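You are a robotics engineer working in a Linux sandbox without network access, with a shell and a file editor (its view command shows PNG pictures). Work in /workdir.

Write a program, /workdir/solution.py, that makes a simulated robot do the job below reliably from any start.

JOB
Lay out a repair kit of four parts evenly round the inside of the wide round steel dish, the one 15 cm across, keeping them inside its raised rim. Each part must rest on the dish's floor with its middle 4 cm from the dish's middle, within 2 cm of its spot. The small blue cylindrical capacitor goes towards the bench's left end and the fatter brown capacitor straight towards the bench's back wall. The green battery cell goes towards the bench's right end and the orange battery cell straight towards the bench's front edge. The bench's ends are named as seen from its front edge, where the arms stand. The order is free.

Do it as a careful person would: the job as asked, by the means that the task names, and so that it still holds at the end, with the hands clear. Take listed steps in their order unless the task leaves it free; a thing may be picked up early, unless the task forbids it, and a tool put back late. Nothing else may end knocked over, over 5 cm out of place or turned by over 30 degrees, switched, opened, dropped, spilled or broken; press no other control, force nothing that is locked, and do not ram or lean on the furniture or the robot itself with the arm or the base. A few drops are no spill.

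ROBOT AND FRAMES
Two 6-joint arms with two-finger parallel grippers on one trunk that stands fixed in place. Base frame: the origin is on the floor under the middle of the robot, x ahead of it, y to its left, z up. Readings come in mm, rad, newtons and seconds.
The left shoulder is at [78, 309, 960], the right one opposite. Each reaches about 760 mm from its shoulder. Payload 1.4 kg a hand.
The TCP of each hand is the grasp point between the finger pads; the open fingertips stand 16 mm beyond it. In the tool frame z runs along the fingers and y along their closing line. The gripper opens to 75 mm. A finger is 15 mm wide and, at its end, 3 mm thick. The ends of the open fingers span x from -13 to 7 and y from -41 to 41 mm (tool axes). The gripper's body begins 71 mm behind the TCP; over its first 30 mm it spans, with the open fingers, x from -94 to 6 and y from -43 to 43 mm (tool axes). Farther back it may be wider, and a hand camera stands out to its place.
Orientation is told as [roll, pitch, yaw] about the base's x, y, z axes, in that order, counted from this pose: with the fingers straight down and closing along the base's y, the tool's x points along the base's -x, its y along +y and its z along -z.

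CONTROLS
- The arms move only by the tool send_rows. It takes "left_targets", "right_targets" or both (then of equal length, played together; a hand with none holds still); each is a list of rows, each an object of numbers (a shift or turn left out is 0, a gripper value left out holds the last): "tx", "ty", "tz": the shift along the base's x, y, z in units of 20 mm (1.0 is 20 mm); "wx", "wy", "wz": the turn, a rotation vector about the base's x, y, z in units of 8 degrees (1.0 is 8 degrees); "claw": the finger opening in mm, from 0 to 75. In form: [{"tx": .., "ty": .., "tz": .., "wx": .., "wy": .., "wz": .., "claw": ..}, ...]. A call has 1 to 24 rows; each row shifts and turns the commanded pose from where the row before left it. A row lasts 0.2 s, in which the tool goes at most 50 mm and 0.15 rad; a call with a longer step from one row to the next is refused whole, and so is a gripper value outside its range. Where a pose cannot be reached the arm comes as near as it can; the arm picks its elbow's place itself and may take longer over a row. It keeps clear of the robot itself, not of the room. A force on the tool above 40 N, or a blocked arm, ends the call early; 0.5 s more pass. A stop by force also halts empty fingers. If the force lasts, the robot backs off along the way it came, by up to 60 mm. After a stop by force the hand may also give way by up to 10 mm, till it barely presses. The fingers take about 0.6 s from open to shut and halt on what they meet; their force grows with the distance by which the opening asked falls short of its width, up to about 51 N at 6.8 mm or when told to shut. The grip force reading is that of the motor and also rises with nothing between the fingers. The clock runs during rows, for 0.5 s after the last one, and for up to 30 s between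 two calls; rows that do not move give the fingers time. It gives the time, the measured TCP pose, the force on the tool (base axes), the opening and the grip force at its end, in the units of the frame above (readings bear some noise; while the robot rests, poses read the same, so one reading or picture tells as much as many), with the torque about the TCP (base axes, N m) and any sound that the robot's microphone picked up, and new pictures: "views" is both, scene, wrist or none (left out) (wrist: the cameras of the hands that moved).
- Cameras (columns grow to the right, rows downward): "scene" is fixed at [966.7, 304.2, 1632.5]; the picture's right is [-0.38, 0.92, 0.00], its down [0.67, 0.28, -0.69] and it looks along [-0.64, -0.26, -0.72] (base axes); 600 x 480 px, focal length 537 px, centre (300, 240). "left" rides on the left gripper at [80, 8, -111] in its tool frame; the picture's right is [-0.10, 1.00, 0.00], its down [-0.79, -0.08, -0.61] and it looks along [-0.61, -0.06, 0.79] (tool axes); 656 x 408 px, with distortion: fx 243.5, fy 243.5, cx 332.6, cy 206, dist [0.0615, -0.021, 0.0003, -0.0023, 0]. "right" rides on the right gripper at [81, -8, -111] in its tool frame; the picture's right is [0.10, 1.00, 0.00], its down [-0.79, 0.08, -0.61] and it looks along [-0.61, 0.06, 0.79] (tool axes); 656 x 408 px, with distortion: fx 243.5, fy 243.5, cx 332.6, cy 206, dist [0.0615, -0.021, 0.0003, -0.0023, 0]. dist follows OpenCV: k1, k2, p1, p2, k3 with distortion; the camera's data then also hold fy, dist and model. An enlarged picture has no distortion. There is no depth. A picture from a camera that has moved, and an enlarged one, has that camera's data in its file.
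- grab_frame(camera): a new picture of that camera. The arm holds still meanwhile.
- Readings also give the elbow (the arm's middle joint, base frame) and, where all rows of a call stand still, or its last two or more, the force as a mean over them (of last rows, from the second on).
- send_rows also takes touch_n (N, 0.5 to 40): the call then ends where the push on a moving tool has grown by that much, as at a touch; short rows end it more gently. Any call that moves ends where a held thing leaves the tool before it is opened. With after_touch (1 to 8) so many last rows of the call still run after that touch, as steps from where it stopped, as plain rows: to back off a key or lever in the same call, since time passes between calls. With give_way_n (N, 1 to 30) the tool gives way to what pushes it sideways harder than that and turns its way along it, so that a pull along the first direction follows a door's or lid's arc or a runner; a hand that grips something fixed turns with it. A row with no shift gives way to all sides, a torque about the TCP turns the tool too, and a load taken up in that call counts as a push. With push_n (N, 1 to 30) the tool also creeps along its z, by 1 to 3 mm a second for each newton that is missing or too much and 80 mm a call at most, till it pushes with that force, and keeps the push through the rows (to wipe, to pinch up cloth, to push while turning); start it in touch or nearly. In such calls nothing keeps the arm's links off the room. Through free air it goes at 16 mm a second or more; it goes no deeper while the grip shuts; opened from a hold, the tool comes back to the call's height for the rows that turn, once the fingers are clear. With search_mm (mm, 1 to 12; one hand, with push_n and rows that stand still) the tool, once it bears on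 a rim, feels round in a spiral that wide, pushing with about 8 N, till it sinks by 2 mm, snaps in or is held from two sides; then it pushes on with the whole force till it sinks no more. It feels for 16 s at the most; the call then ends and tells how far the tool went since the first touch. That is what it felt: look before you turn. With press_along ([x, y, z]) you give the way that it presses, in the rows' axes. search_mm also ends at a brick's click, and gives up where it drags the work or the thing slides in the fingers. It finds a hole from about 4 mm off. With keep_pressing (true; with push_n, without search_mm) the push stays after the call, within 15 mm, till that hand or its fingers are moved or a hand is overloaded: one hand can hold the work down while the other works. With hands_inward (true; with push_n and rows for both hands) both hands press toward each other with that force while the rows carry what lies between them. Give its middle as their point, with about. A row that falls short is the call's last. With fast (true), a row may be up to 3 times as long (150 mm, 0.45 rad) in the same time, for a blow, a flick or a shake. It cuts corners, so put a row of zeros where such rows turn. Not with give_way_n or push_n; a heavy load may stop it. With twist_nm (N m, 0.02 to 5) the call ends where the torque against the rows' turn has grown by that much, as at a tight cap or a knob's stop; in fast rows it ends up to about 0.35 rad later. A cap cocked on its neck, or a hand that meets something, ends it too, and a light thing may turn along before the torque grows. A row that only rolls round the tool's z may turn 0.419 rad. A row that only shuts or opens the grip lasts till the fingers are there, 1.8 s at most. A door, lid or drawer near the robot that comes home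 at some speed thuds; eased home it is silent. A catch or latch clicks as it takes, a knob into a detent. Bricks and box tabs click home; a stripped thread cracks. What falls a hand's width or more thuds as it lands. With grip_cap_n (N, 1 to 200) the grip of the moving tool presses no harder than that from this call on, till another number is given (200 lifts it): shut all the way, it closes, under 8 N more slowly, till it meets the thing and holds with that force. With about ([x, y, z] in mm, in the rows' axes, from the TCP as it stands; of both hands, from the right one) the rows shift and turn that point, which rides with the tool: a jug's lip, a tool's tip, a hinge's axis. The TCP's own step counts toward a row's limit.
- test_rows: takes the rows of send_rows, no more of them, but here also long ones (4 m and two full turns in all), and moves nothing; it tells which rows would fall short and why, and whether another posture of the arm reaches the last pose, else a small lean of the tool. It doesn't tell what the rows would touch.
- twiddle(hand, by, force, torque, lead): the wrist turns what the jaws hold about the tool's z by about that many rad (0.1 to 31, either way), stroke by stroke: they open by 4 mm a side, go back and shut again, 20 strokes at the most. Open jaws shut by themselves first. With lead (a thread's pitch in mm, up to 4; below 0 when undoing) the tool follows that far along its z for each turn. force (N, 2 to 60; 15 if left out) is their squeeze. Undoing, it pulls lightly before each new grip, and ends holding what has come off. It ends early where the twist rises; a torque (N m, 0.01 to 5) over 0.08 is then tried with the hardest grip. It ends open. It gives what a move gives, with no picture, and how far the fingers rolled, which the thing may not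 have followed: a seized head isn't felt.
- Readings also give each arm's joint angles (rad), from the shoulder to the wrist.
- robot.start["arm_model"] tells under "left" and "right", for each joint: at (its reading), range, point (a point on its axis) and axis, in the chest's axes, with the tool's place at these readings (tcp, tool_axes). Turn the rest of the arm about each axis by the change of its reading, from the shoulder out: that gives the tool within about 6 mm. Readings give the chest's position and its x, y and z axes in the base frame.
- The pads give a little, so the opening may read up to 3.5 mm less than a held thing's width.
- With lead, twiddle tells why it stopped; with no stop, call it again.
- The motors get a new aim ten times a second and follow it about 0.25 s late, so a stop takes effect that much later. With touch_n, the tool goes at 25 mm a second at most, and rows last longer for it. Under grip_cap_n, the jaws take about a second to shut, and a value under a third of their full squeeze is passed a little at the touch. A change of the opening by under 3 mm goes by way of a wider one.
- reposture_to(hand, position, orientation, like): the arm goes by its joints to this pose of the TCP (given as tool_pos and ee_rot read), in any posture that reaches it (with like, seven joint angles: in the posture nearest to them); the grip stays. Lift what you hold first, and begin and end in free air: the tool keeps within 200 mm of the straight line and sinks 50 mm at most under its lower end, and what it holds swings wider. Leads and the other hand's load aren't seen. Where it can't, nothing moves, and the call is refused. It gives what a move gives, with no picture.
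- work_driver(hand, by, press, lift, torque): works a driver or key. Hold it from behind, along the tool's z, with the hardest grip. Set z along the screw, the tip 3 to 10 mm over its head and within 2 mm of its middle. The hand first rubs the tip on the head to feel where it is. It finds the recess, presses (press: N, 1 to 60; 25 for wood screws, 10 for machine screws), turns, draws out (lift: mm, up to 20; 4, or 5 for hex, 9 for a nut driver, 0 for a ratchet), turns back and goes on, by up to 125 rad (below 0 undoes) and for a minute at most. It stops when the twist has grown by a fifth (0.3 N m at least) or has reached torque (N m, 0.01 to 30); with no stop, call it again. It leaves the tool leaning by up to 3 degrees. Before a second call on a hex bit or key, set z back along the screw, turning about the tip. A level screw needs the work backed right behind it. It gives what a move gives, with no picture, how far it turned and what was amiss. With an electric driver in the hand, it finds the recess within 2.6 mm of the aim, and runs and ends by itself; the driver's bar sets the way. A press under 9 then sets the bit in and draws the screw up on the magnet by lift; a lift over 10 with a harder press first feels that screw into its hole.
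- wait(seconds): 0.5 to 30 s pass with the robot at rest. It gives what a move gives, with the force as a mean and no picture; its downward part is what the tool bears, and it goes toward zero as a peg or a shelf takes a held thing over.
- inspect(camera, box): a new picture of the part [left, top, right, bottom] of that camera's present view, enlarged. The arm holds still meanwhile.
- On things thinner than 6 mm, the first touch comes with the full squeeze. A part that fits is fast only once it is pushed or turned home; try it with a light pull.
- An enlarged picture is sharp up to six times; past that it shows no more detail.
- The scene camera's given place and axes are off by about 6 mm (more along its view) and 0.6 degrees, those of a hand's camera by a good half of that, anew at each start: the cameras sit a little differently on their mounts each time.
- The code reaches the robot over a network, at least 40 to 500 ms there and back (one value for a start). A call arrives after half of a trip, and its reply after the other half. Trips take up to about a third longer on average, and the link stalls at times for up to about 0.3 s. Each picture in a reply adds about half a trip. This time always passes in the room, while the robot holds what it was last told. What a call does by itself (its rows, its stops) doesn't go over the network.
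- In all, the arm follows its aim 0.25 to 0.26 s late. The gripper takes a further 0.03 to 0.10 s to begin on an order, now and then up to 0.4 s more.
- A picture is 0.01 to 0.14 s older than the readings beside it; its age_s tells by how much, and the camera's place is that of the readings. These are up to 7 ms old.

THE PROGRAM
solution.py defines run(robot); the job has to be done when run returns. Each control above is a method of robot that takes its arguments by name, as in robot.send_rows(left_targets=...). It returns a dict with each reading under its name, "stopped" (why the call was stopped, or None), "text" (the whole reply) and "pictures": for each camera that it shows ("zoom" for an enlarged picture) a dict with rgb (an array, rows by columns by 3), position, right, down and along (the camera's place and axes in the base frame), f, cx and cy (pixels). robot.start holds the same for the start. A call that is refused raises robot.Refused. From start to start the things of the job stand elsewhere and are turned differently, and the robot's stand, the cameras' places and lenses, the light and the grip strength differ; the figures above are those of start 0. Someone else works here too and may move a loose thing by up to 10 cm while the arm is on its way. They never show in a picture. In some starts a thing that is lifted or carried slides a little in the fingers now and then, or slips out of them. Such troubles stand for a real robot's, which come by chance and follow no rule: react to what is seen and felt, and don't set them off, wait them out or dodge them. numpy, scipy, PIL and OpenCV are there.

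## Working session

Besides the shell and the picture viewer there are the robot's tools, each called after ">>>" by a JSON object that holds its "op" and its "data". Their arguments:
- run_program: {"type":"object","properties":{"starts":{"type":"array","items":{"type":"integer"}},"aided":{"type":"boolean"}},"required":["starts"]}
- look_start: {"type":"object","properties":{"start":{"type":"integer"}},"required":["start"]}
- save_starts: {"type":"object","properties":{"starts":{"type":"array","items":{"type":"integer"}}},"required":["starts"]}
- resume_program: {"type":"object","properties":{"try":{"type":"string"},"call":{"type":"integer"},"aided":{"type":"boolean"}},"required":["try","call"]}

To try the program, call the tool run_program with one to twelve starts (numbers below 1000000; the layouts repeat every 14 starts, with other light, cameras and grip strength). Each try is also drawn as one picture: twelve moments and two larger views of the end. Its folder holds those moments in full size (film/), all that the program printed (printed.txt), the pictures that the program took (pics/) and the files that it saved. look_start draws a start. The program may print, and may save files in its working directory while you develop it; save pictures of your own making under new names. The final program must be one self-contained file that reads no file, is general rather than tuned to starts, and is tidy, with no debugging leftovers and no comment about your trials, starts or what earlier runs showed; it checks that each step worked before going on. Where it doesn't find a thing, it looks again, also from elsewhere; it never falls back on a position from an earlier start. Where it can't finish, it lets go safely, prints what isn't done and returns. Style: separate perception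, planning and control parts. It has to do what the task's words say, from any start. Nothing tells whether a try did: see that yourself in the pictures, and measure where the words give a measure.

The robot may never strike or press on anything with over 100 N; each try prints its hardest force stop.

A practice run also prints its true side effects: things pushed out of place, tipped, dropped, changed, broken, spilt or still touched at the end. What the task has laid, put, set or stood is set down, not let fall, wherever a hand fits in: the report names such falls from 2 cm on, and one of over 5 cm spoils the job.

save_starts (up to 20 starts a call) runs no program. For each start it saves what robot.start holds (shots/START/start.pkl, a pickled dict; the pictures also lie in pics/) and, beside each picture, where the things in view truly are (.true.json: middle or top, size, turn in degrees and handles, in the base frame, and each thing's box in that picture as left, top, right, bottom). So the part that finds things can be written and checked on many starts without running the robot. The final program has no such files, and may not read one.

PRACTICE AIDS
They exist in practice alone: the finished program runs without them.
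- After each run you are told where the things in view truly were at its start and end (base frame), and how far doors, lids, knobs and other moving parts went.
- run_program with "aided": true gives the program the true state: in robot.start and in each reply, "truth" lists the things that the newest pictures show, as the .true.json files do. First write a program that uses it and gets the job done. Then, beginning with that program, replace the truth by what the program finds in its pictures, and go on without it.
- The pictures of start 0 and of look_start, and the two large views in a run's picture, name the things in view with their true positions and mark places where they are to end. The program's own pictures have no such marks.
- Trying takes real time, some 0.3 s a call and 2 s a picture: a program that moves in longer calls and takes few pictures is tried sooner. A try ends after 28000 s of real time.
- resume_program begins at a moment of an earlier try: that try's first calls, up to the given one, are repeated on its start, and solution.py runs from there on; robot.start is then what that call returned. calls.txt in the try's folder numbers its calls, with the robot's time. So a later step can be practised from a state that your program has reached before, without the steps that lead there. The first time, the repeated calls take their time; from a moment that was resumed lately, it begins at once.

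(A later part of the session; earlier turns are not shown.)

View /workdir/dev/a.png

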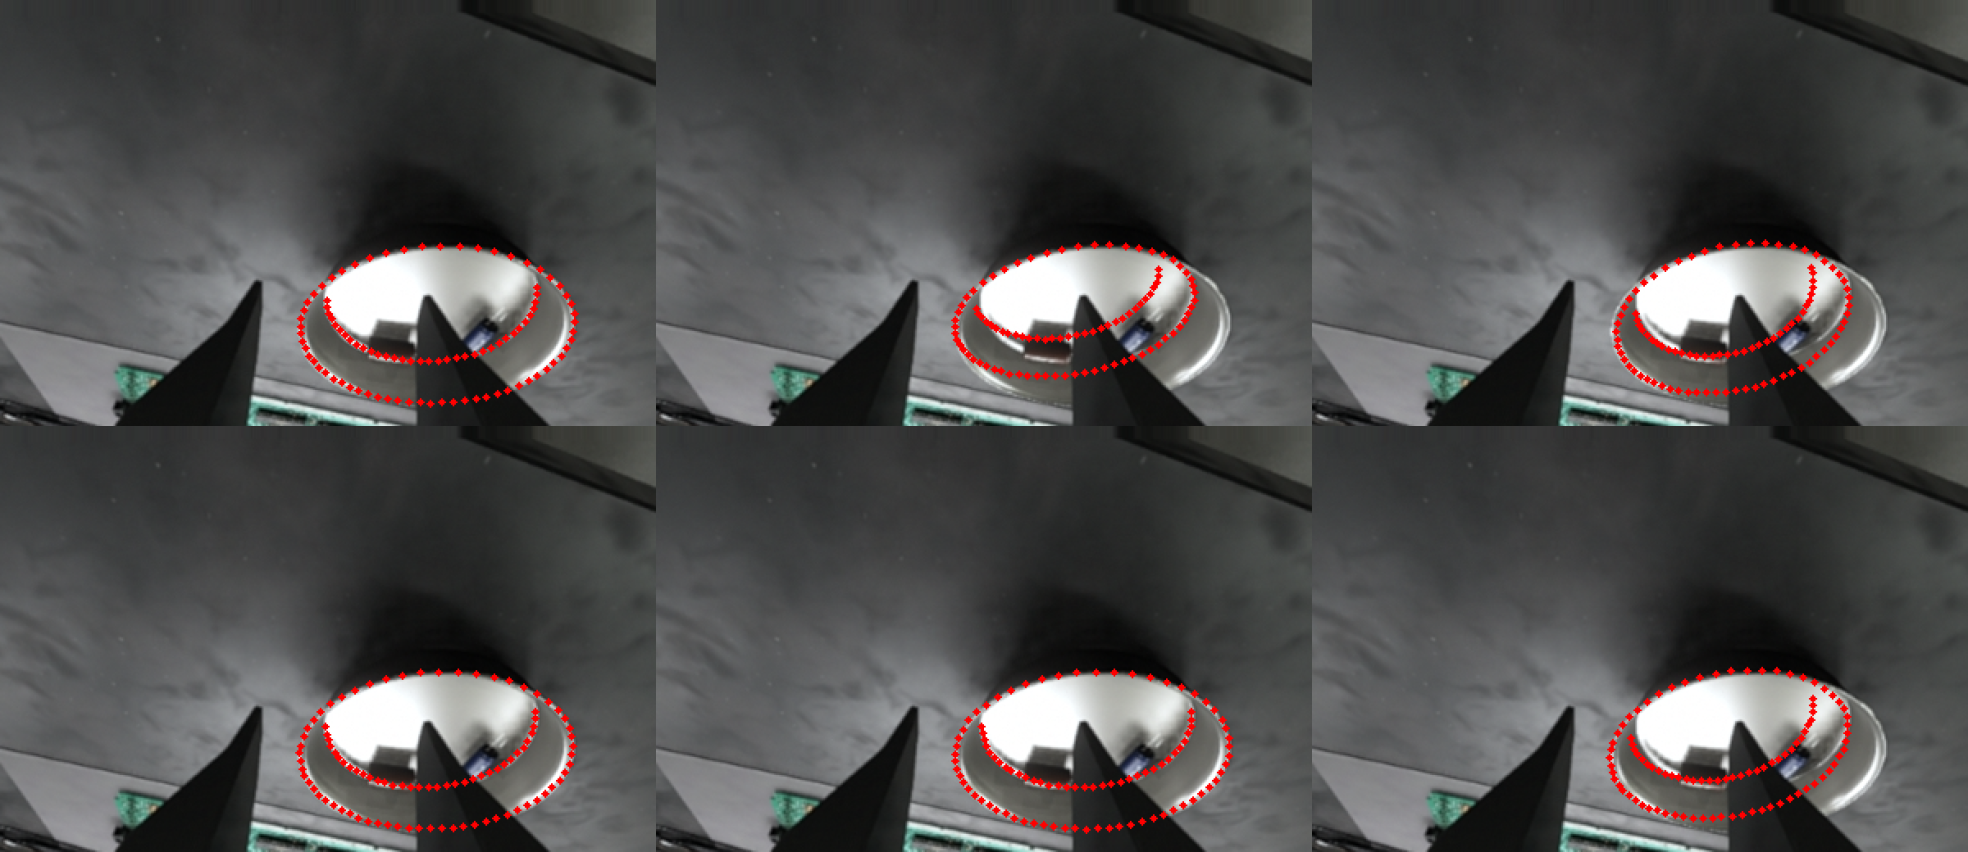

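```bash
cd /workdir && ls && wc -l src/* && cat dev/build.sh && cat src/a_head.py src/b_view.py src/c_dish.py
```

```text
data
dev
pics
runs
shots
solution.py
src
start0
   94 src/a_head.py
  117 src/b_view.py
   87 src/c_dish.py
  232 src/d_part.py
  263 src/e_plan.py
  325 src/f_control.py
  396 src/g_job.py
 1514 total
#!/bin/bash
cd /workdir
if [ "$1" = final ]; then cat src/*.py > solution.py; else cat src/*.py dev/hook.py > solution.py; fi
python -c "import ast;ast.parse(open('solution.py').read())" && wc -l solution.py
"""Lays out a repair kit of four parts round the inside of the wide steel dish.

The scene camera gives a first survey. Each part is then picked up and set down
under the eye of the hand's own camera, and heights are found by a light touch.
Lengths are in mm, angles in rad unless a name says degrees.
"""
import copy
from collections import Counter
from dataclasses import dataclass, replace

import cv2
import numpy as np
from scipy.ndimage import map_coordinates
from scipy.optimize import least_squares
from scipy.spatial.transform import Rotation

UP = np.array([0.0, 0.0, 1.0])
FINGERS_DOWN = np.diag([-1.0, 1.0, -1.0])

# The bench top's likely height, how far off that may be, and the stretch of it that is searched.
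BENCH_Z, BENCH_Z_SPREAD = 850.0, 40.0
WORK_X, WORK_Y = (280.0, 760.0), (-600.0, 600.0)

# The dish, told from the middle of its rim.
RIM_RADIUS, RIM_INNER_RADIUS, RIM_HEIGHT = 75.0, 70.0, 42.0
FLOOR_RADIUS, FLOOR_DEPTH = 62.5, 28.0
SPOT_RADIUS = 40.0

# A finger in the tool frame: its tip's corner on the camera's side and, by height
# above the tip, how thick it is and where its back edge lies.
TIP = np.array([7.0, 0.0, 16.0])
FINGER_HEIGHT = np.array([0.0, 18.0, 27.0, 55.0, 78.0])
FINGER_THICKNESS = np.array([2.0, 5.5, 7.2, 17.5, 25.0])
FINGER_BACK = np.array([-7.0, -25.0, -32.0, -55.0, -92.0])
TIP_UNSEEN = 2.0    # so much of a finger's reach doesn't show in a picture


@dataclass(frozen=True)
class Kind:
    """A part of the kit: a coloured cylinder with a tail of wire leads or a white band."""
    name: str
    hues: tuple      # degrees, in the opponent colour plane
    radius: float
    sleeve: float    # length of the coloured cylinder
    tail: float      # length of what sticks out beyond it
    leads: bool
    spot: float      # heading of its spot from the dish's middle


KIT = (
    Kind("blue capacitor", (-153, -122), 6.25, 25.0, 18.0, True, np.pi / 2),
    Kind("brown capacitor", (3, 22), 7.75, 31.0, 18.0, True, 0.0),
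    Kind("green cell", (126, 158), 7.1, 42.0, 8.0, False, -np.pi / 2),
    Kind("orange cell", (26, 70), 7.1, 42.0, 8.0, False, np.pi),
)


def turn(vector):
    """The rotation matrix (or stack of them) of a rotation vector."""
    return Rotation.from_rotvec(vector).as_matrix()


def turn_between(start, end):
    """The rotation vector that takes one orientation to another."""
    return Rotation.from_matrix(end @ start.T).as_rotvec()


def unit(vector):
    return vector / np.maximum(np.linalg.norm(vector, axis=-1, keepdims=True), 1e-9)


def heading(angle):
    """The level unit vector at this angle from the base's x."""
    angle = np.asarray(angle, float)
    return np.stack([np.cos(angle), np.sin(angle), np.zeros_like(angle)], -1)


def wrap(angle):
    return (angle + np.pi) % (2 * np.pi) - np.pi


def grid(*axes):
    """All combinations of the given values, one to a row."""
    return np.stack(np.meshgrid(*axes, indexing="ij"), -1).reshape(-1, len(axes))


def finger_edges(opening, heights):
    """Tool-frame points up the fingers' outer edges, as [finger, front or back edge, height, xyz]."""
    heights = np.asarray(heights, float)
    outer = opening / 2 + np.interp(heights, FINGER_HEIGHT, FINGER_THICKNESS)
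    front, back = np.full_like(heights, TIP[0]), np.interp(heights, FINGER_HEIGHT, FINGER_BACK)
    return np.array([[np.stack([x, side * outer, TIP[2] - heights], -1) for x in (front, back)] for side in (-1, 1)])


# ---------------------------------------------------------------------------
# Perception
# ---------------------------------------------------------------------------

class View:
    """A picture as an ideal pinhole camera placed in the base frame."""

    def __init__(self, picture):
        self.f = float(picture["f"])
        self.centre = np.array([picture["cx"], picture["cy"]], float) - 0.5
        self.rgb = np.ascontiguousarray(picture["rgb"])
        self.size = np.array(self.rgb.shape[1::-1])
        self.hidden = np.zeros(self.rgb.shape[:2], np.uint8)
        if picture.get("dist") is not None:
            ideal = np.array([[self.f, 0, self.centre[0]], [0, self.f, self.centre[1]], [0, 0, 1]])
            real = ideal.copy()
            real[1, 1] = picture.get("fy", self.f)
            source = cv2.initUndistortRectifyMap(real, np.array(picture["dist"], float), None, ideal,
                                                 self.size.tolist(), cv2.CV_32FC1)
            self.rgb = cv2.remap(self.rgb, *source, cv2.INTER_CUBIC, borderMode=cv2.BORDER_REPLICATE)
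            self.hidden = cv2.remap(self.hidden, *source, cv2.INTER_NEAREST, borderValue=1)
        self.origin = np.array(picture["position"], float)
        self.axes = np.array([picture["right"], picture["down"], picture["along"]], float)
        self.pivot = self.origin

    def turned(self, vector):
        """The same picture with the camera turned about its pivot, the TCP of its hand."""
        view, matrix = copy.copy(self), turn(vector)
        view.origin = self.pivot + matrix @ (self.origin - self.pivot)
        view.axes = self.axes @ matrix.T
        return view

    def depth(self, points):
        return (points - self.origin) @ self.axes[2]

    def project(self, points):
        local = (points - self.origin) @ self.axes.T
        return self.centre + self.f * local[..., :2] / np.maximum(local[..., 2:], 1.0)

    def rays(self, pixels):
        flat = (np.asarray(pixels, float) - self.centre) / self.f
        return flat @ self.axes[:2] + self.axes[2]

    def on_plane(self, pixels, z):
        """Where the pixels' rays meet the level plane at this height."""
        rays = self.rays(pixels)
        return self.origin + rays * (z - self.origin[2]) / np.minimum(rays[..., 2:], -1e-3)

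    def index(self, pixels):
        """Row and column of the nearest pixels, held inside the picture."""
        whole = np.clip(np.rint(pixels), 0, self.size - 1).astype(int)
        return whole[..., 1], whole[..., 0]

    def shows(self, pixels, margin=2):
        inside = np.all((pixels >= margin) & (pixels < self.size - margin), -1)
        return inside & (self.hidden[self.index(pixels)] == 0)

    def hide(self, points, margin=3):
        """Marks what the convex body with these corners covers as not to be trusted."""
        hull = cv2.convexHull(np.clip(self.project(points), -9000, 9000).astype(np.int32))
        cv2.fillConvexPoly(self.hidden, hull, 1)
        cv2.polylines(self.hidden, [hull], True, 1, 2 * margin)

    def detail(self, fine=0.7, coarse=2.5):
        """Brightness without its slow changes, so that sharp edges count and soft highlights don't."""
        grey = np.log(cv2.cvtColor(self.rgb, cv2.COLOR_RGB2GRAY).astype(np.float32) + 50.0)
        return cv2.GaussianBlur(grey, (0, 0), fine) - cv2.GaussianBlur(grey, (0, 0), coarse)


def stands_still(earlier, later):
    """Whether two pictures of one camera show things in the same places."""
    return np.mean(np.abs(earlier.detail(1.2, 4.0) - later.detail(1.2, 4.0)) > 0.08) < 0.02


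def sample(image, pixels):
    return map_coordinates(image, [pixels[..., 1], pixels[..., 0]], order=1, mode="nearest")


EDGE_BINS = 8


def edge_responses(view, tolerance):
    """For each direction, how strongly a clean edge of it runs within tolerance of each pixel."""
    grey = view.detail()
    gx, gy = cv2.Sobel(grey, -1, 1, 0) / 8, cv2.Sobel(grey, -1, 0, 1) / 8
    strength, angle = np.tanh(np.hypot(gx, gy) / 0.025), np.arctan2(gy, gx)
    disc = cv2.getStructuringElement(cv2.MORPH_ELLIPSE, (2 * tolerance + 1,) * 2)
    maps = np.array([cv2.dilate(strength * np.cos(angle - k * np.pi / EDGE_BINS) ** 8, disc)
                     for k in range(EDGE_BINS)], np.float32)
    maps -= 0.7 * np.roll(maps, EDGE_BINS // 2, 0)
    maps[:, view.hidden > 0] = 0.25
    maps[:, [0, -1], :] = maps[:, :, [0, -1]] = 0.25
    return maps


def edge_strength(view, responses, pixels, along):
    """How strongly an edge runs through these pixels in these directions."""
    bins = np.rint(np.arctan2(along[..., 0], -along[..., 1]) * EDGE_BINS / np.pi).astype(int)
    return responses[(bins % EDGE_BINS, *view.index(pixels))]


def best_poses(rate, poses, count):
    """So many of the poses that rate highest, the best first."""
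    scores = np.concatenate([rate(batch) for batch in np.array_split(poses, len(poses) // 3000 + 1)])
    return poses[np.argsort(-scores)[:count]]


def narrow_down(rate, poses, pitch, lowest=-np.inf, highest=np.inf):
    """Tries poses ever nearer to the best ones from a grid of this pitch; returns the best few."""
    random = np.random.default_rng(0)
    for width, keep in ((0.5, 80), (0.4, 50), (0.3, 30), (0.2, 20), (0.15, 12)):
        trials = np.repeat(poses, 800 * len(pitch) // len(poses), 0)
        trials = np.clip(trials + width * pitch * random.normal(size=trials.shape), lowest, highest)
        poses = best_poses(rate, np.vstack([poses, trials]), keep)
    return poses


FAIR_SUPPORT, SURE_SUPPORT = 0.66, 0.76    # between the two, a fit may have taken the floor's ring for the rim


@dataclass
class DishFit:
    rim: np.ndarray      # the middle of the rim, once the camera is turned by tilt
    tilt: np.ndarray     # the turn of the camera that makes the dish level
    support: float       # the share of the visible outline that lies on an edge


def dish_outline(view, poses, count):
    """Pixels, directions and visibility of the rim (first) and of the ring round the floor.

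    A pose is the rim's middle and the dish's apparent turn about x and y.
    """
    middles = poses[..., None, :3]
    axes = np.swapaxes(turn(np.concatenate([poses[..., 3:], 0 * poses[..., :1]], -1)), -1, -2)
    spokes, normal = heading(np.linspace(0, 2 * np.pi, count, endpoint=False)) @ axes, axes[..., 2:, :]
    ring = middles + FLOOR_RADIUS * spokes - FLOOR_DEPTH * normal
    pixels = view.project(np.stack([middles + RIM_RADIUS * spokes, ring], -3))
    along = np.roll(pixels, -1, -2) - np.roll(pixels, 1, -2)
    sight = view.origin - ring
    through = ring + sight * FLOOR_DEPTH / np.maximum(np.sum(sight * normal, -1, keepdims=True), 1.0)
    open_to_view = np.linalg.norm(through - middles, axis=-1) < RIM_INNER_RADIUS - 2
    return pixels, along, np.stack([np.ones_like(open_to_view), open_to_view], -2)


def dish_scorer(view, tolerance):
    """A function that rates poses of the dish by the edges under its outline."""
    responses = edge_responses(view, tolerance)

    def rate(poses):
        pixels, along, visible = dish_outline(view, poses, 40)
        return (edge_strength(view, responses, pixels, along) * visible).sum((1, 2)) / visible.sum((1, 2))

    return rate


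def refine_dish(view, pose, tilt_spread):
    """Pulls the dish's outline onto the nearest edges."""
    grey = view.detail()
    scale = view.f / np.linalg.norm(pose[:3] - view.origin)
    for reach in np.maximum(np.array([3.5, 2.5, 2.0, 1.5]) * scale, 2.5):
        pixels, along, visible = dish_outline(view, pose, 120)
        outward = unit(along[..., ::-1] * [-1, 1])
        steps = np.arange(-reach, reach + 0.01, 0.25)
        profiles = sample(grey, pixels[..., None, :] + steps[:, None] * outward[..., None, :])
        slopes = np.gradient(profiles, 0.25, axis=-1)
        # The rim ends in a bright lip; the ring may be lighter or darker than the wall.
        slopes = np.stack([np.maximum(-slopes[0], 0.4 * slopes[0]), np.abs(slopes[1])])
        best = np.argmax(slopes * (1 - 0.5 * (steps / reach) ** 2), -1)
        edges = pixels + steps[best][..., None] * outward
        seen = visible & view.shows(pixels)
        clear = seen & (np.take_along_axis(slopes, best[..., None], -1)[..., 0] > 0.008)
        if seen[0].sum() < 50 or clear[0].sum() < 30:
            return None
        weights = clear * np.array([[1.0], [0.6]])

        def misses(values):
            return np.sum((dish_outline(view, values, 120)[0] - edges) * outward, -1)

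        pose = least_squares(lambda values: np.r_[(misses(values) * weights).ravel(), values[3:] / tilt_spread],
                             pose, loss="soft_l1", f_scale=0.5, x_scale=[1, 1, 1, 0.01, 0.01], max_nfev=15).x
    on_edge = clear & (np.abs(misses(pose)) < max(0.9, 0.7 * scale))
    support = (on_edge[0].sum() + 0.5 * on_edge[1].sum()) / (seen[0].sum() + 0.5 * seen[1].sum())
    tilt = -np.r_[pose[3:], 0.0]
    return DishFit(view.pivot + turn(tilt) @ (pose[:3] - view.pivot), tilt, support)


def find_dish(view, guess, spread, tilt_spread):
    """The best fit of the dish within spread (x, y, z) of the guess, or None."""
    scale = view.f / np.linalg.norm(guess - view.origin)
    step = max(5.0, 3.0 / scale)
    pitch = np.array([step, step, 1.6 * step, np.radians(4), np.radians(4)])
    limits = np.r_[spread, tilt_spread, tilt_spread]
    middle = np.r_[guess, 0.0, 0.0]
    poses = middle + grid(*[p * np.arange(-(half // p), half // p + 1) for p, half in zip(pitch, limits)])
    poses = poses[(view.depth(poses[:, :3]) > 40) & view.shows(view.project(poses[:, :3]), margin=-60)]
    if not len(poses):
        return None
    tolerance = int(np.clip(0.5 * step * scale, 2, 5))
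    poses = best_poses(dish_scorer(view, tolerance), poses, 150)
    poses = narrow_down(dish_scorer(view, (tolerance + 1) // 2), poses, pitch, middle - limits, middle + limits)
    fits = [refine_dish(view, pose, max(tilt_spread, 1e-4)) for pose in poses[::4]]
    return max(filter(None, fits), key=lambda fit: fit.support, default=None)
```

```bash
cd /workdir && cat src/d_part.py src/e_plan.py
```

```text
RISE_DOUBT = (-8.5, 1.5)    # errors of height that a part's size in a picture can't tell from none
DEEPEST_BY_SIZE = 7.0       # how far one picture may lower a part; the rest is left to the touch


@dataclass
class Part:
    """Where a part lies."""
    kind: Kind
    centre: np.ndarray          # of the coloured cylinder
    axis: np.ndarray            # points to the tail
    tail_sure: bool = False
    match: float = 0.0          # how well the picture bore it out, up to 2
    nearer: np.ndarray = 0.0    # the shift along the line of sight that its size in the picture calls for

    @property
    def middle(self):
        """Its middle: that of its length, or with thin leads nearer that of its body."""
        share = 0.35 if self.kind.leads else 0.5
        return self.centre + self.axis * self.kind.tail * share * self.tail_sure

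    def shifted(self, offset):
        return replace(self, centre=self.centre + offset)

    def lies_like(self, other, distance, angle):
        """Whether it is within this distance and angle of another sighting, whichever way round."""
        return np.linalg.norm(self.centre - other.centre) < distance and abs(self.axis @ other.axis) > np.cos(angle)

    def facing_like(self, other):
        """The part with its tail at the end where another sighting has it."""
        return replace(self, axis=self.axis * np.sign(self.axis @ other.axis), tail_sure=other.tail_sure)

    def turn_from(self, axis):
        """The least turn about the vertical from this axis to its own."""
        return np.arctan(np.cross(axis, self.axis)[2] / (axis @ self.axis))

    def spine(self, count=9):
        """Points along its axis from end to end, and its radius at each."""
        kind = self.kind
        along = np.linspace(-kind.sleeve / 2, kind.sleeve / 2 + kind.tail, count)
        radii = np.where(kind.leads & (along > kind.sleeve / 2 + 2), 4.0, kind.radius)
        return self.centre + np.outer(along, self.axis), radii

    def distance(self, points):
        """How far points are from it; where its tail isn't known, both ends count as half of one."""
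        kind = self.kind
        relative = points - self.centre - self.axis * kind.tail / 2 * self.tail_sure
        along = relative @ self.axis
        beyond = np.abs(along) - (kind.sleeve + kind.tail) / 2
        aside = np.sqrt(np.maximum(np.sum(relative ** 2, -1) - along ** 2, 0)) - kind.radius
        return np.hypot(np.maximum(beyond, 0), np.maximum(aside, 0)) + np.minimum(np.maximum(beyond, aside), 0)


def colour_match(view, kind, slack=0.0):
    """From 0 to 1, how clearly each pixel has the part's hue once the picture's colour cast is taken out."""
    smooth = cv2.GaussianBlur(view.rgb.astype(np.float32), (0, 0), 0.7)
    red, green, blue = np.moveaxis(np.log(smooth + 12.0), -1, 0)
    tinted = np.stack([red - (green + blue) / 2, 0.866 * (green - blue)], -1)
    chroma = tinted - np.median(tinted[::3, ::3].reshape(-1, 2), 0)
    hue = np.degrees(np.arctan2(chroma[..., 1], chroma[..., 0]))
    needed = np.interp(smooth.max(-1), [130, 220], [0.24, 0.11])    # glare pales a colour
    strength = np.minimum(np.linalg.norm(chroma, axis=-1) / needed, np.linalg.norm(tinted, axis=-1) / 0.11)
    low, high = kind.hues[0] - slack, kind.hues[1] + slack
    return np.interp(strength, [0.4, 1.0], [0, 1]) * np.interp(hue, [low - 4, low, high, high + 4], [0, 1, 1, 0])


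def colour_blobs(view, kind, scale):
    """Pixel lists of the patches of the part's hue, joined across narrow print and across wide highlights."""
    mask = (colour_match(view, kind) > 0.99).astype(np.uint8)
    blobs = {}
    for share in (0.3, 0.65):
        gap = 2 * int(np.clip(share * kind.radius * scale, 1, 30)) + 1
        joined = cv2.morphologyEx(mask, cv2.MORPH_CLOSE, cv2.getStructuringElement(cv2.MORPH_ELLIPSE, (gap, gap)))
        _, labels, stats, _ = cv2.connectedComponentsWithStats(joined)
        for label, (*box, area) in enumerate(stats):
            if label and area >= 8:
                blobs[tuple(box)] = np.argwhere(labels == label)[:, ::-1].astype(float)
    return list(blobs.values())


def on_bench(place):
    return WORK_X[0] < place[0] < WORK_X[1] and WORK_Y[0] < place[1] < WORK_Y[1]


def in_dish(place, rim):
    return np.linalg.norm((place - rim)[:2]) < RIM_INNER_RADIUS - 3


def lying_place(view, pixel, kind, rim):
    """Where the centre of a part seen at this pixel is, lying on the dish's floor or else on the bench."""
    place = view.on_plane(pixel, rim[2] - FLOOR_DEPTH + kind.radius)
    if in_dish(place, rim):
        return place
    return view.on_plane(pixel, rim[2] - RIM_HEIGHT + kind.radius)


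def sightings(view, kind, rim, near, radius):
    """The places within radius of a point where a blob might be the part, the likeliest first."""
    edges = np.abs(view.detail()) > 0.06
    found = []
    for blob in colour_blobs(view, kind, view.f / max(view.depth(near), 80.0)):
        place = lying_place(view, blob.mean(0), kind, rim)
        distance = np.linalg.norm((place - near)[:2])
        if distance > radius or view.depth(place) < 40 or not on_bench(place):
            continue
        fill = len(blob) / (2 * kind.radius * kind.sleeve * (view.f / view.depth(place)) ** 2)
        if 0.06 < fill < 2.8:
            around = view.project(place + 32 * heading(np.linspace(0, 2 * np.pi, 80)))
            found.append((abs(np.log(fill / 0.9)) + 6 * edges[view.index(around)].mean() + distance / radius, place))
    places = []
    for _, place in sorted(found, key=lambda entry: entry[0]):
        if all(np.linalg.norm(place - other) > 15 for other in places):
            places.append(place)
    return places


def part_pixels(view, centres, axes, spots):
    """Pixels of spots on parts. A spot is told along the axis, round it from the camera's side, and out from it."""
    sight = view.origin - centres
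    facing = unit(sight - axes * np.sum(sight * axes, -1, keepdims=True))
    along, angle, out = spots.T
    local = np.stack([along, out * np.cos(angle), out * np.sin(angle)], -1)
    return view.project(centres[..., None, :] + local @ np.stack([axes, facing, np.cross(axes, facing)], -2))


def sleeve_spots(kind):
    """Spots spread over the side of the sleeve that faces the camera."""
    return grid(np.linspace(-0.45, 0.45, 7) * kind.sleeve, [-1.0, -0.5, 0.5, 1.0], [kind.radius])


def sleeve_scorer(view, kind, colour, band, tolerance):
    """A function that rates places of the sleeve by the edges round it and by its colour in it but not beside it.

    A white band of this length lies at the end towards the camera, or below 0 at the far end.
    """
    responses, half, radius = edge_responses(view, tolerance), kind.sleeve / 2, kind.radius
    far, near, arc = min(-half, band - half), max(half, band + half), np.linspace(-1.2, 1.2, 8)
    sides = grid(np.linspace(far + 2, near - 2, 9), [-np.pi / 2, np.pi / 2], [radius])
    rings = np.vstack([grid(np.unique([far, -half, half, near]), arc, [radius]), grid([near], np.pi + arc, [radius])])
    outline = np.vstack([sides, rings, sides + [0.5, 0, 0], rings + [0, 0.1, 0]])
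    inside = sleeve_spots(kind)
    beside = np.vstack([sides + [0, 0, 2.0], grid([-half - 4], [-0.7, 0.0, 0.7], [radius]),
                        grid([half + 4], np.pi * (band <= 0) + np.array([-0.7, 0.0, 0.7]), [radius])])

    def rate(centres, axes):
        axes = axes * np.sign(np.sum((view.origin - centres) * axes, -1, keepdims=True))
        pixels, onward = np.split(part_pixels(view, centres, axes, outline), 2, -2)
        edges = edge_strength(view, responses, pixels, onward - pixels).mean(-1)
        within, without = (colour[view.index(part_pixels(view, centres, axes, spots))].mean(-1)
                           for spots in (inside, beside))
        return edges, within - without

    return rate


def tail_evidence(view, kind, centre, axis):
    """How much the picture looks like leads or a white band beyond this end of the sleeve."""
    end = centre + axis * kind.sleeve / 2
    if kind.leads:
        spots = grid(np.linspace(7, 12, 6), [np.pi / 2], np.linspace(-6, 6, 61))
        return 8 * np.median(sample(view.detail(), part_pixels(view, end, axis, spots)).reshape(6, -1).max(1))
    spots = grid(np.linspace(2, 5, 4), np.linspace(-0.8, 0.8, 7), [kind.radius])
    return 2 * np.log(np.median(sample(view.rgb.min(-1).astype(float), part_pixels(view, end, axis, spots))) + 20)


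def recognise_part(view, kind, near):
    """The part as an enlarged picture shows it, lying level near a point and at its height; or None."""
    colour, scale = colour_match(view, kind), view.f / view.depth(near)
    weights = np.array([1.0, 0.4 if kind.leads else 1.0])    # of edges and colour; a capacitor's gloss pales its side

    def placed(poses):
        """A pose is a level shift from the point, a heading, and a rise along the line of sight."""
        level = near + poses[..., :3] * [1, 1, 0]
        return level + (view.origin - level) * poses[..., 3:] / (view.origin - near)[2], heading(poses[..., 2])

    def search(band):
        coarse, fine = (sleeve_scorer(view, kind, colour, band, max(int(mm * scale), 1)) for mm in (1.0, 0.45))
        pitch, limits = np.array([2.0, 2.0, np.pi / 24, 12.0]), np.array([30.0, 30.0, np.inf, 22.0])
        poses = pitch * grid(np.arange(-9, 10), np.arange(-9, 10), np.arange(24), [0])
        poses = best_poses(lambda trials: weights @ coarse(*placed(trials)), poses, 100)
        poses = narrow_down(lambda trials: weights @ fine(*placed(trials)), poses, pitch, -limits, limits)
        return *fine(*placed(poses[0])), np.r_[poses[0, :3], poses[:, 3].mean()]

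    edges, tint, pose = max(map(search, [0.0] if kind.leads else [kind.tail, -kind.tail]),
                            key=lambda fit: fit[0] + fit[1])
    centre, axis = placed(pose)
    sleeve = view.index(part_pixels(view, centre, axis, sleeve_spots(kind)))
    off_hue = np.mean((colour_match(view, kind, 45.0) - colour)[sleeve])
    if edges < 0.42 or tint < 0.15 or edges + tint < 0.95 or off_hue > 0.26:
        return None
    lead = tail_evidence(view, kind, centre, axis) - tail_evidence(view, kind, centre, -axis)
    level = near + pose[:3] * [1, 1, 0]
    rise = max(pose[3] - np.clip(pose[3], *RISE_DOUBT), -DEEPEST_BY_SIZE)
    return Part(kind, level, axis if lead > 0 else -axis, bool(abs(lead) > 0.5), float(edges + tint),
                rise * (view.origin - level) / (view.origin - level)[2])


def bare_places(view, places, radius):
    """Those of the places round which the picture shows plain bench."""
    pixels = view.project(places[:, None] + (np.linspace(0.1, 1, 16)[:, None, None] * radius
                                            * heading(np.linspace(0, 2 * np.pi, 60))).reshape(-1, 3))
    busy = (np.abs(view.detail()) > 0.06)[view.index(pixels)] | ~view.shows(pixels)
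    return places[busy.mean(1) < 0.005]


def find_camera_shift(view, tcp, axes, opening):
    """How far the hand's camera sits from its given place (tool frame), by the fingers' outline.

    Also returns the share of the outline at which the finger stands out from what lies behind.
    """
    heights = np.linspace(1.5, 36, 24)
    sides = finger_edges(opening, heights)[:, 0]
    ends = finger_edges(opening - 1.2, np.zeros(6))[:, 0]
    points = np.concatenate([sides, ends], 1) - TIP_UNSEEN * UP
    outward = np.zeros_like(points)
    outward[:, :len(heights), 1] = [[-0.5], [0.5]]
    outward[:, len(heights):, 2] = 1.0
    grey = np.log(cv2.GaussianBlur(view.rgb.mean(-1, dtype=np.float32), (0, 0), 1.0) + 10.0)

    def contrast(shifts, gap):
        probes = [(points + way * gap * outward).reshape(-1, 3) - shifts[:, None] for way in (1, -1)]
        outside, inside = (grey[view.index(view.project(tcp + probe @ axes.T))] for probe in probes)
        darker = np.tanh((outside - inside) / 0.25)
        return np.maximum(darker, -0.5 * darker)

    shift = np.zeros(3)
    for half, step, gap in ((10.0, 0.8, 1.5), (1.6, 0.2, 0.7)):
        steps = np.arange(-half, half + 0.01, step)
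        trials = shift + grid(steps, steps, steps)
        shift = trials[np.argmax(contrast(trials, gap).mean(1))]
    return shift, float(np.mean(contrast(shift[None], 1.0) > 0.3))


# ---------------------------------------------------------------------------
# Planning
# ---------------------------------------------------------------------------

APPROACH = 24.0          # how far above a grasp its straight approach begins
CARRY_OVER_RIM = 14.0    # the gap between a carried part and the rim's height
RELEASE_PLAY = 10.0      # how much wider than a part the fingers open to let it go
DETOUR_COST = 60.0       # of setting a part down on the way, for the other hand or a new grasp


class Reach:
    """How much room one arm has left at a pose, from its joints as robot.start tells them."""

    def __init__(self, start, side):
        model, chest = start["arm_model"][side], np.array(start["chest axes"])
        points = start["chest position"] + np.array(model["point"] + [model["tcp"]]) @ chest
        self.foot, shoulder, _, elbow, pitch, yaw, roll, tcp = points
        yaw_axis = np.array(model["axis"][5]) @ chest
        wrist = yaw + yaw_axis * ((roll - yaw) @ yaw_axis)
        self.wrist = np.array(model["tool_axes"]) @ chest @ (wrist - tcp)
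        plane = np.array([unit((wrist - self.foot) * [1, 1, 0]), UP])
        chain = (np.array([shoulder, elbow, pitch, wrist]) - self.foot) @ plane.T
        links = np.diff(chain, axis=0)
        self.shoulder, self.lengths = chain[0], np.linalg.norm(links, axis=1)
        self.zero = wrap(np.array(model["at"])[[1, 3, 4]] - np.diff(np.arctan2(*links.T), prepend=0.0))
        self.limits = np.array(model["range"])[[1, 3, 4, 6]]

    def margin(self, tcp, axes):
        """The mm left to the arm's full stretch, or the like to a joint's stop; below 0 it falls short."""
        wrist = tcp + axes @ self.wrist - self.foot
        outward = unit(wrist * [1, 1, 0])
        upper, fore, neck = self.lengths
        neck_angle = np.arctan2(np.sum(axes[..., 2] * outward, -1), axes[..., 2, 2]) % (2 * np.pi)
        out = np.sum(wrist * outward, -1) - neck * np.sin(neck_angle) - self.shoulder[0]
        up = wrist[..., 2] - neck * np.cos(neck_angle) - self.shoulder[1]
        span = np.hypot(out, up)
        bend = np.arccos(np.clip((span ** 2 - upper ** 2 - fore ** 2) / (2 * upper * fore), -1, 1))
        upper_angle = np.arctan2(out, up) - np.arctan2(fore * np.sin(bend), upper + fore * np.cos(bend))
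        inward = outward * np.cos(neck_angle)[..., None] - UP * np.sin(neck_angle)[..., None]
        roll = np.arctan2(np.sum(inward * axes[..., 1], -1), np.sum(inward * axes[..., 0], -1))
        joints = np.stack([upper_angle, bend, wrap(neck_angle - upper_angle - bend), roll], -1) + [*self.zero, 0.0]
        to_stop = np.minimum(joints - self.limits[:, 0], self.limits[:, 1] - joints).min(-1)
        return np.minimum(upper + fore - span, 200.0 * to_stop)

    def bearing(self, point):
        """The heading from a point to the arm's foot."""
        return np.arctan2(*(self.foot - point)[1::-1])


def hand_axes(bearing, roll, lean):
    """The hand with its camera's side at this bearing, leant towards that side and rolled about it."""
    bearing, roll, lean = (np.asarray(angle, float)[..., None] for angle in (bearing, roll, lean))
    return turn(bearing * UP) @ turn(roll * [1, 0, 0]) @ turn(lean * [0, 1, 0]) @ np.diag([1.0, -1.0, -1.0])


def hand_outline(opening):
    """Tool-frame points on the fingers, the gripper's body and the camera's housing."""
    edges = finger_edges(opening, np.r_[0:40:4, 40:80:9])
    fingers = np.concatenate([edges, edges.mean(1, keepdims=True)], 1).reshape(-1, 3)
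    return np.vstack([fingers, grid([6], [-55, -25, 25, 55], [-71]), grid([60, 100], [-25, 25], [-96])])


@dataclass
class Layout:
    """The middle of the dish's rim and the parts that were found."""
    rim: np.ndarray
    parts: dict
    front: float = np.inf    # the least x at which the bench has been seen to bear something

    def shifted(self, offset):
        parts = {kind: part.shifted(offset) for kind, part in self.parts.items()}
        return Layout(self.rim + offset, parts, self.front + offset[0])

    def laid(self):
        """The parts that are in the dish."""
        return {kind: part for kind, part in self.parts.items() if in_dish(part.middle, self.rim)}

    def spot(self, kind, radius):
        """Where a part's middle is to lie, at this distance from the dish's middle."""
        return self.rim + np.multiply.outer(radius, heading(kind.spot)) - UP * (FLOOR_DEPTH - kind.radius)

    def miss(self, kind):
        """How far a part lies from its spot."""
        if kind not in self.parts:
            return np.inf
        return np.linalg.norm((self.parts[kind].middle - self.spot(kind, SPOT_RADIUS))[:2])

    def dish_gap(self, points, inside):
        """The distance of points from the dish's wall, below 0 where they are in or beyond it."""
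        out, up = np.linalg.norm((points - self.rim)[..., :2], axis=-1), points[..., 2] - self.rim[2]
        wall = np.interp(up, [-FLOOR_DEPTH, 0], [FLOOR_RADIUS, RIM_INNER_RADIUS])
        aside = np.where(inside & (out < RIM_RADIUS + 20), wall - out, out - RIM_RADIUS)
        return np.hypot(np.maximum(aside, 0), np.maximum(up, 0)) + np.minimum(np.maximum(aside, up), 0)

    def part_gap(self, points, kind):
        """The distance of points from the parts other than this kind."""
        gap = np.full(points.shape[:-1], np.inf)
        for other in self.parts.values():
            if other.kind is not kind:
                gap = np.minimum(gap, other.distance(points))
        return gap

    def overlap(self, kind):
        """How far a part reaches over or under its neighbours."""
        spine, thickness = self.parts[kind].spine()
        return np.max(thickness - self.part_gap(spine, kind))

    def with_spots_taken(self):
        """The layout with the parts that aren't in the dish yet imagined on their spots."""
        coming = {kind: Part(kind, self.spot(kind, SPOT_RADIUS), heading(kind.spot + np.pi / 2)) for kind in KIT}
        return Layout(self.rim, {**coming, **self.laid()})


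@dataclass
class Pose:
    """A hand's pose at a part that lies on the bench or the dish's floor."""
    tcp: np.ndarray
    axes: np.ndarray
    opening: float = 0.0
    held: Part = None       # the part in the tool frame
    cost: float = 0.0

    def above(self, height):
        """The TCP drawn back by this height in the fingers' plane."""
        way = unit(UP - self.axes[:, 1] * self.axes[2, 1])
        return self.tcp + way * height / way[2]

    def turned_to(self, axes):
        """The pose with this orientation that leaves the part's centre where it is."""
        return replace(self, tcp=self.tcp + (self.axes - axes) @ self.held.centre, axes=axes)

    def part(self):
        """The part as it lies at this pose."""
        return replace(self.held, centre=self.tcp + self.axes @ self.held.centre, axis=self.axes @ self.held.axis)

    def aimed_at(self, part):
        """The same grasp for the part as it has now been seen."""
        axes = turn(UP * part.turn_from(self.axes @ self.held.axis)) @ self.axes
        return replace(self, tcp=part.centre - axes @ self.held.centre, axes=axes)

    def gripped(self, along=0.0):
        """The part in the tool frame once the fingers have shut, if it lay this much farther along its axis."""
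        return replace(self.held, centre=self.held.centre * [1, 0, 1] + along * self.held.axis)


def shortage(value, least, enough):
    """A cost that grows from 0 where a margin is enough to 10 where it is least, and bars less than that."""
    return np.where(value < least, np.inf, 10 * (np.maximum(enough - value, 0) / (enough - least)) ** 2)


def pose_costs(hand, layout, kind, tcp, axes, opening, height, inside):
    """The cost of each pose for nearness to the arm's limits, up to this height over it, and to other things."""
    way = unit(UP - axes[..., 1] * axes[:, 2:, 1])
    margin = np.minimum(hand.margin(tcp, axes), hand.margin(tcp + way * height / way[:, 2:], axes))
    costs = shortage(margin, 4.0, 36.0)
    fit = np.isfinite(costs)
    points = tcp[fit, None] + hand_outline(opening) @ np.swapaxes(axes[fit], 1, 2)
    gap = np.minimum(layout.dish_gap(points, inside), layout.part_gap(points, kind))
    costs[fit] += 2 * shortage(gap.min(1), -3.5, 7.0)
    return costs


def edge_costs(layout, tcp, axes, opening):
    """The cost of each pose for a fingertip that may be beyond the bench's edge and low enough to catch on it."""
    tips = tcp[:, None] + finger_edges(opening, [0.0])[:, 0, 0] @ np.swapaxes(axes, 1, 2)
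    below_other = tips[:, ::-1, 2] - tips[..., 2]
    return np.max((tips[..., 0] < layout.front - 5) * np.maximum(below_other + 1.5, 0), 1)


def plan_grasp(hand, layout, part, side, lean):
    """The best way to grasp a part at this lean, with the camera over its tail (side 1) or its head (-1).

    Where something is close by, the grasp may be off the part's middle, along it or with one finger nearer to it.
    """
    kind, along = part.kind, side * part.axis
    forward, down = np.array([np.cos(lean), 0, -np.sin(lean)]), np.array([np.sin(lean), 0, np.cos(lean)])
    rolls, slides, asides = grid(np.radians(np.arange(-18, 19, 3)), [0, -1, 1], [0, -1, 1]).T
    axes = hand_axes(np.arctan2(along[1], along[0]), rolls, lean)
    slide = 4.0 + (0.0 if kind.leads else side * kind.tail / 2) + slides * (kind.sleeve / 2 - 8)
    options = []
    for play, penalty in ((17.0, 0.0), (13.0, 0.5), (9.0, 2.5)):
        # With the lower fingertip on the floor, this much of the shut fingers reaches past the part's axis.
        depth = (kind.radius - (kind.radius + 3) * np.abs(np.sin(rolls))) / np.cos(rolls)
        centre = TIP - np.outer(depth, down) - np.outer(slide, forward) + np.outer(asides, [0, play / 2 - 1, 0])
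        tcp, opening = part.centre - np.einsum("nij,nj->ni", axes, centre), 2 * kind.radius + play
        costs = pose_costs(hand, layout, kind, tcp, axes, opening, APPROACH, in_dish(part.middle, layout.rim))
        costs += edge_costs(layout, tcp, axes, opening)
        costs += penalty + 2.0 * np.abs(slides) + 7.0 * np.abs(asides) + (rolls / np.radians(10)) ** 2
        best = np.argmin(costs)
        options.append(Pose(tcp[best], axes[best], opening,
                            replace(part, centre=centre[best], axis=side * forward), costs[best]))
    return min(options, key=lambda pose: pose.cost)


def laying_poses(held, middles, bearings, rolls):
    """TCPs and orientations that bring the held part level onto these middles, or a fingertip to its floor."""
    forward = held.axis * np.sign(held.axis[0])
    axes = hand_axes(bearings, rolls, np.arctan2(-forward[2], forward[0]))
    tcp = middles - axes @ held.middle
    tips = tcp[:, 2:] + axes[:, 2] @ finger_edges(2 * held.kind.radius, [0.0]).reshape(-1, 3).T
    return tcp + np.outer(np.maximum(middles[..., 2] - held.kind.radius - tips.min(1), 0), UP), axes


def plan_placing(hand, layout, held, now=None):
    """The best way to lay the held part on its spot, if possible near the hand's orientation now."""
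    kind = held.kind
    radii, skews, rolls = grid([SPOT_RADIUS, SPOT_RADIUS - 4, SPOT_RADIUS - 8],
                               np.radians(np.arange(0, 360, 10)), np.radians(np.arange(-24, 25, 4))).T
    tcp, axes = laying_poses(held, layout.spot(kind, radii), kind.spot + np.pi / 2 + skews, rolls)
    opening = 2 * kind.radius + RELEASE_PLAY
    costs = pose_costs(hand, layout, kind, tcp, axes, opening, FLOOR_DEPTH + CARRY_OVER_RIM, True)
    spine, thickness = held.spine()
    spine = tcp[:, None] + spine @ np.swapaxes(axes, 1, 2)
    gap = np.minimum(layout.dish_gap(spine, True), layout.with_spots_taken().part_gap(spine, kind)) - thickness
    costs += shortage(gap.min(1), -6.0, 4.0) + (np.sin(skews) / 0.6) ** 2
    costs += (rolls / np.radians(10)) ** 2 + ((SPOT_RADIUS - radii) / 4) ** 2
    if now is not None:
        costs += (Rotation.from_matrix(axes @ now.T).magnitude() / 0.4) ** 2
    best = np.argmin(costs)
    return Pose(tcp[best], axes[best], opening, held, costs[best])


def plan_setting_aside(hand, helper, layout, held, places):
    """The best way to lay the held part on one of these bare places of the bench, if possible in the helper's reach."""
    kind = held.kind
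    chosen, bearings = grid(np.arange(len(places)), np.radians(np.arange(0, 360, 15))).T
    middles = places[chosen.astype(int)] + UP * kind.radius
    tcp, axes = laying_poses(held, middles, bearings, 0 * bearings)
    opening = 2 * kind.radius + RELEASE_PLAY
    costs = pose_costs(hand, layout, kind, tcp, axes, opening, RIM_HEIGHT + CARRY_OVER_RIM, False)
    costs += shortage(np.minimum(layout.dish_gap(middles, False), layout.part_gap(middles, kind)), 35.0, 60.0)
    helped = np.maximum(*(helper.margin(middles, hand_axes(bearings + half, 0 * bearings, np.radians(30)))
                          for half in (0.0, np.pi)))
    costs += np.maximum(60.0 - helped, 0) / 3
    best = np.argmin(costs)
    return Pose(tcp[best], axes[best], opening, held, costs[best])


@dataclass
class Transfer:
    """How one hand is to take a part."""
    side: int
    lean: float
    grasp: Pose
    direct: bool    # whether it can then lay the part on its spot
    cost: float


def plan_transfer(hand, layout, part, now=None):
    """The cheapest way to take a part, best so as to lay it on its spot and near the orientation now; or None."""
    options = []
    for side, degrees in grid([1, -1], [14, 20, 26, 32, 37]):
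        lean = np.radians(degrees)
        grasp = plan_grasp(hand, layout, part, side, lean)
        if np.isfinite(grasp.cost):
            onward = min(plan_placing(hand, layout, grasp.gripped()).cost, DETOUR_COST)
            cost = grasp.cost + onward + ((degrees - 26) / 9) ** 2
            if now is not None:
                cost += 4 * np.linalg.norm(turn_between(now, grasp.axes))
            options.append(Transfer(side, lean, grasp, onward < DETOUR_COST, cost))
    return min(options, key=lambda option: option.cost, default=None)
```

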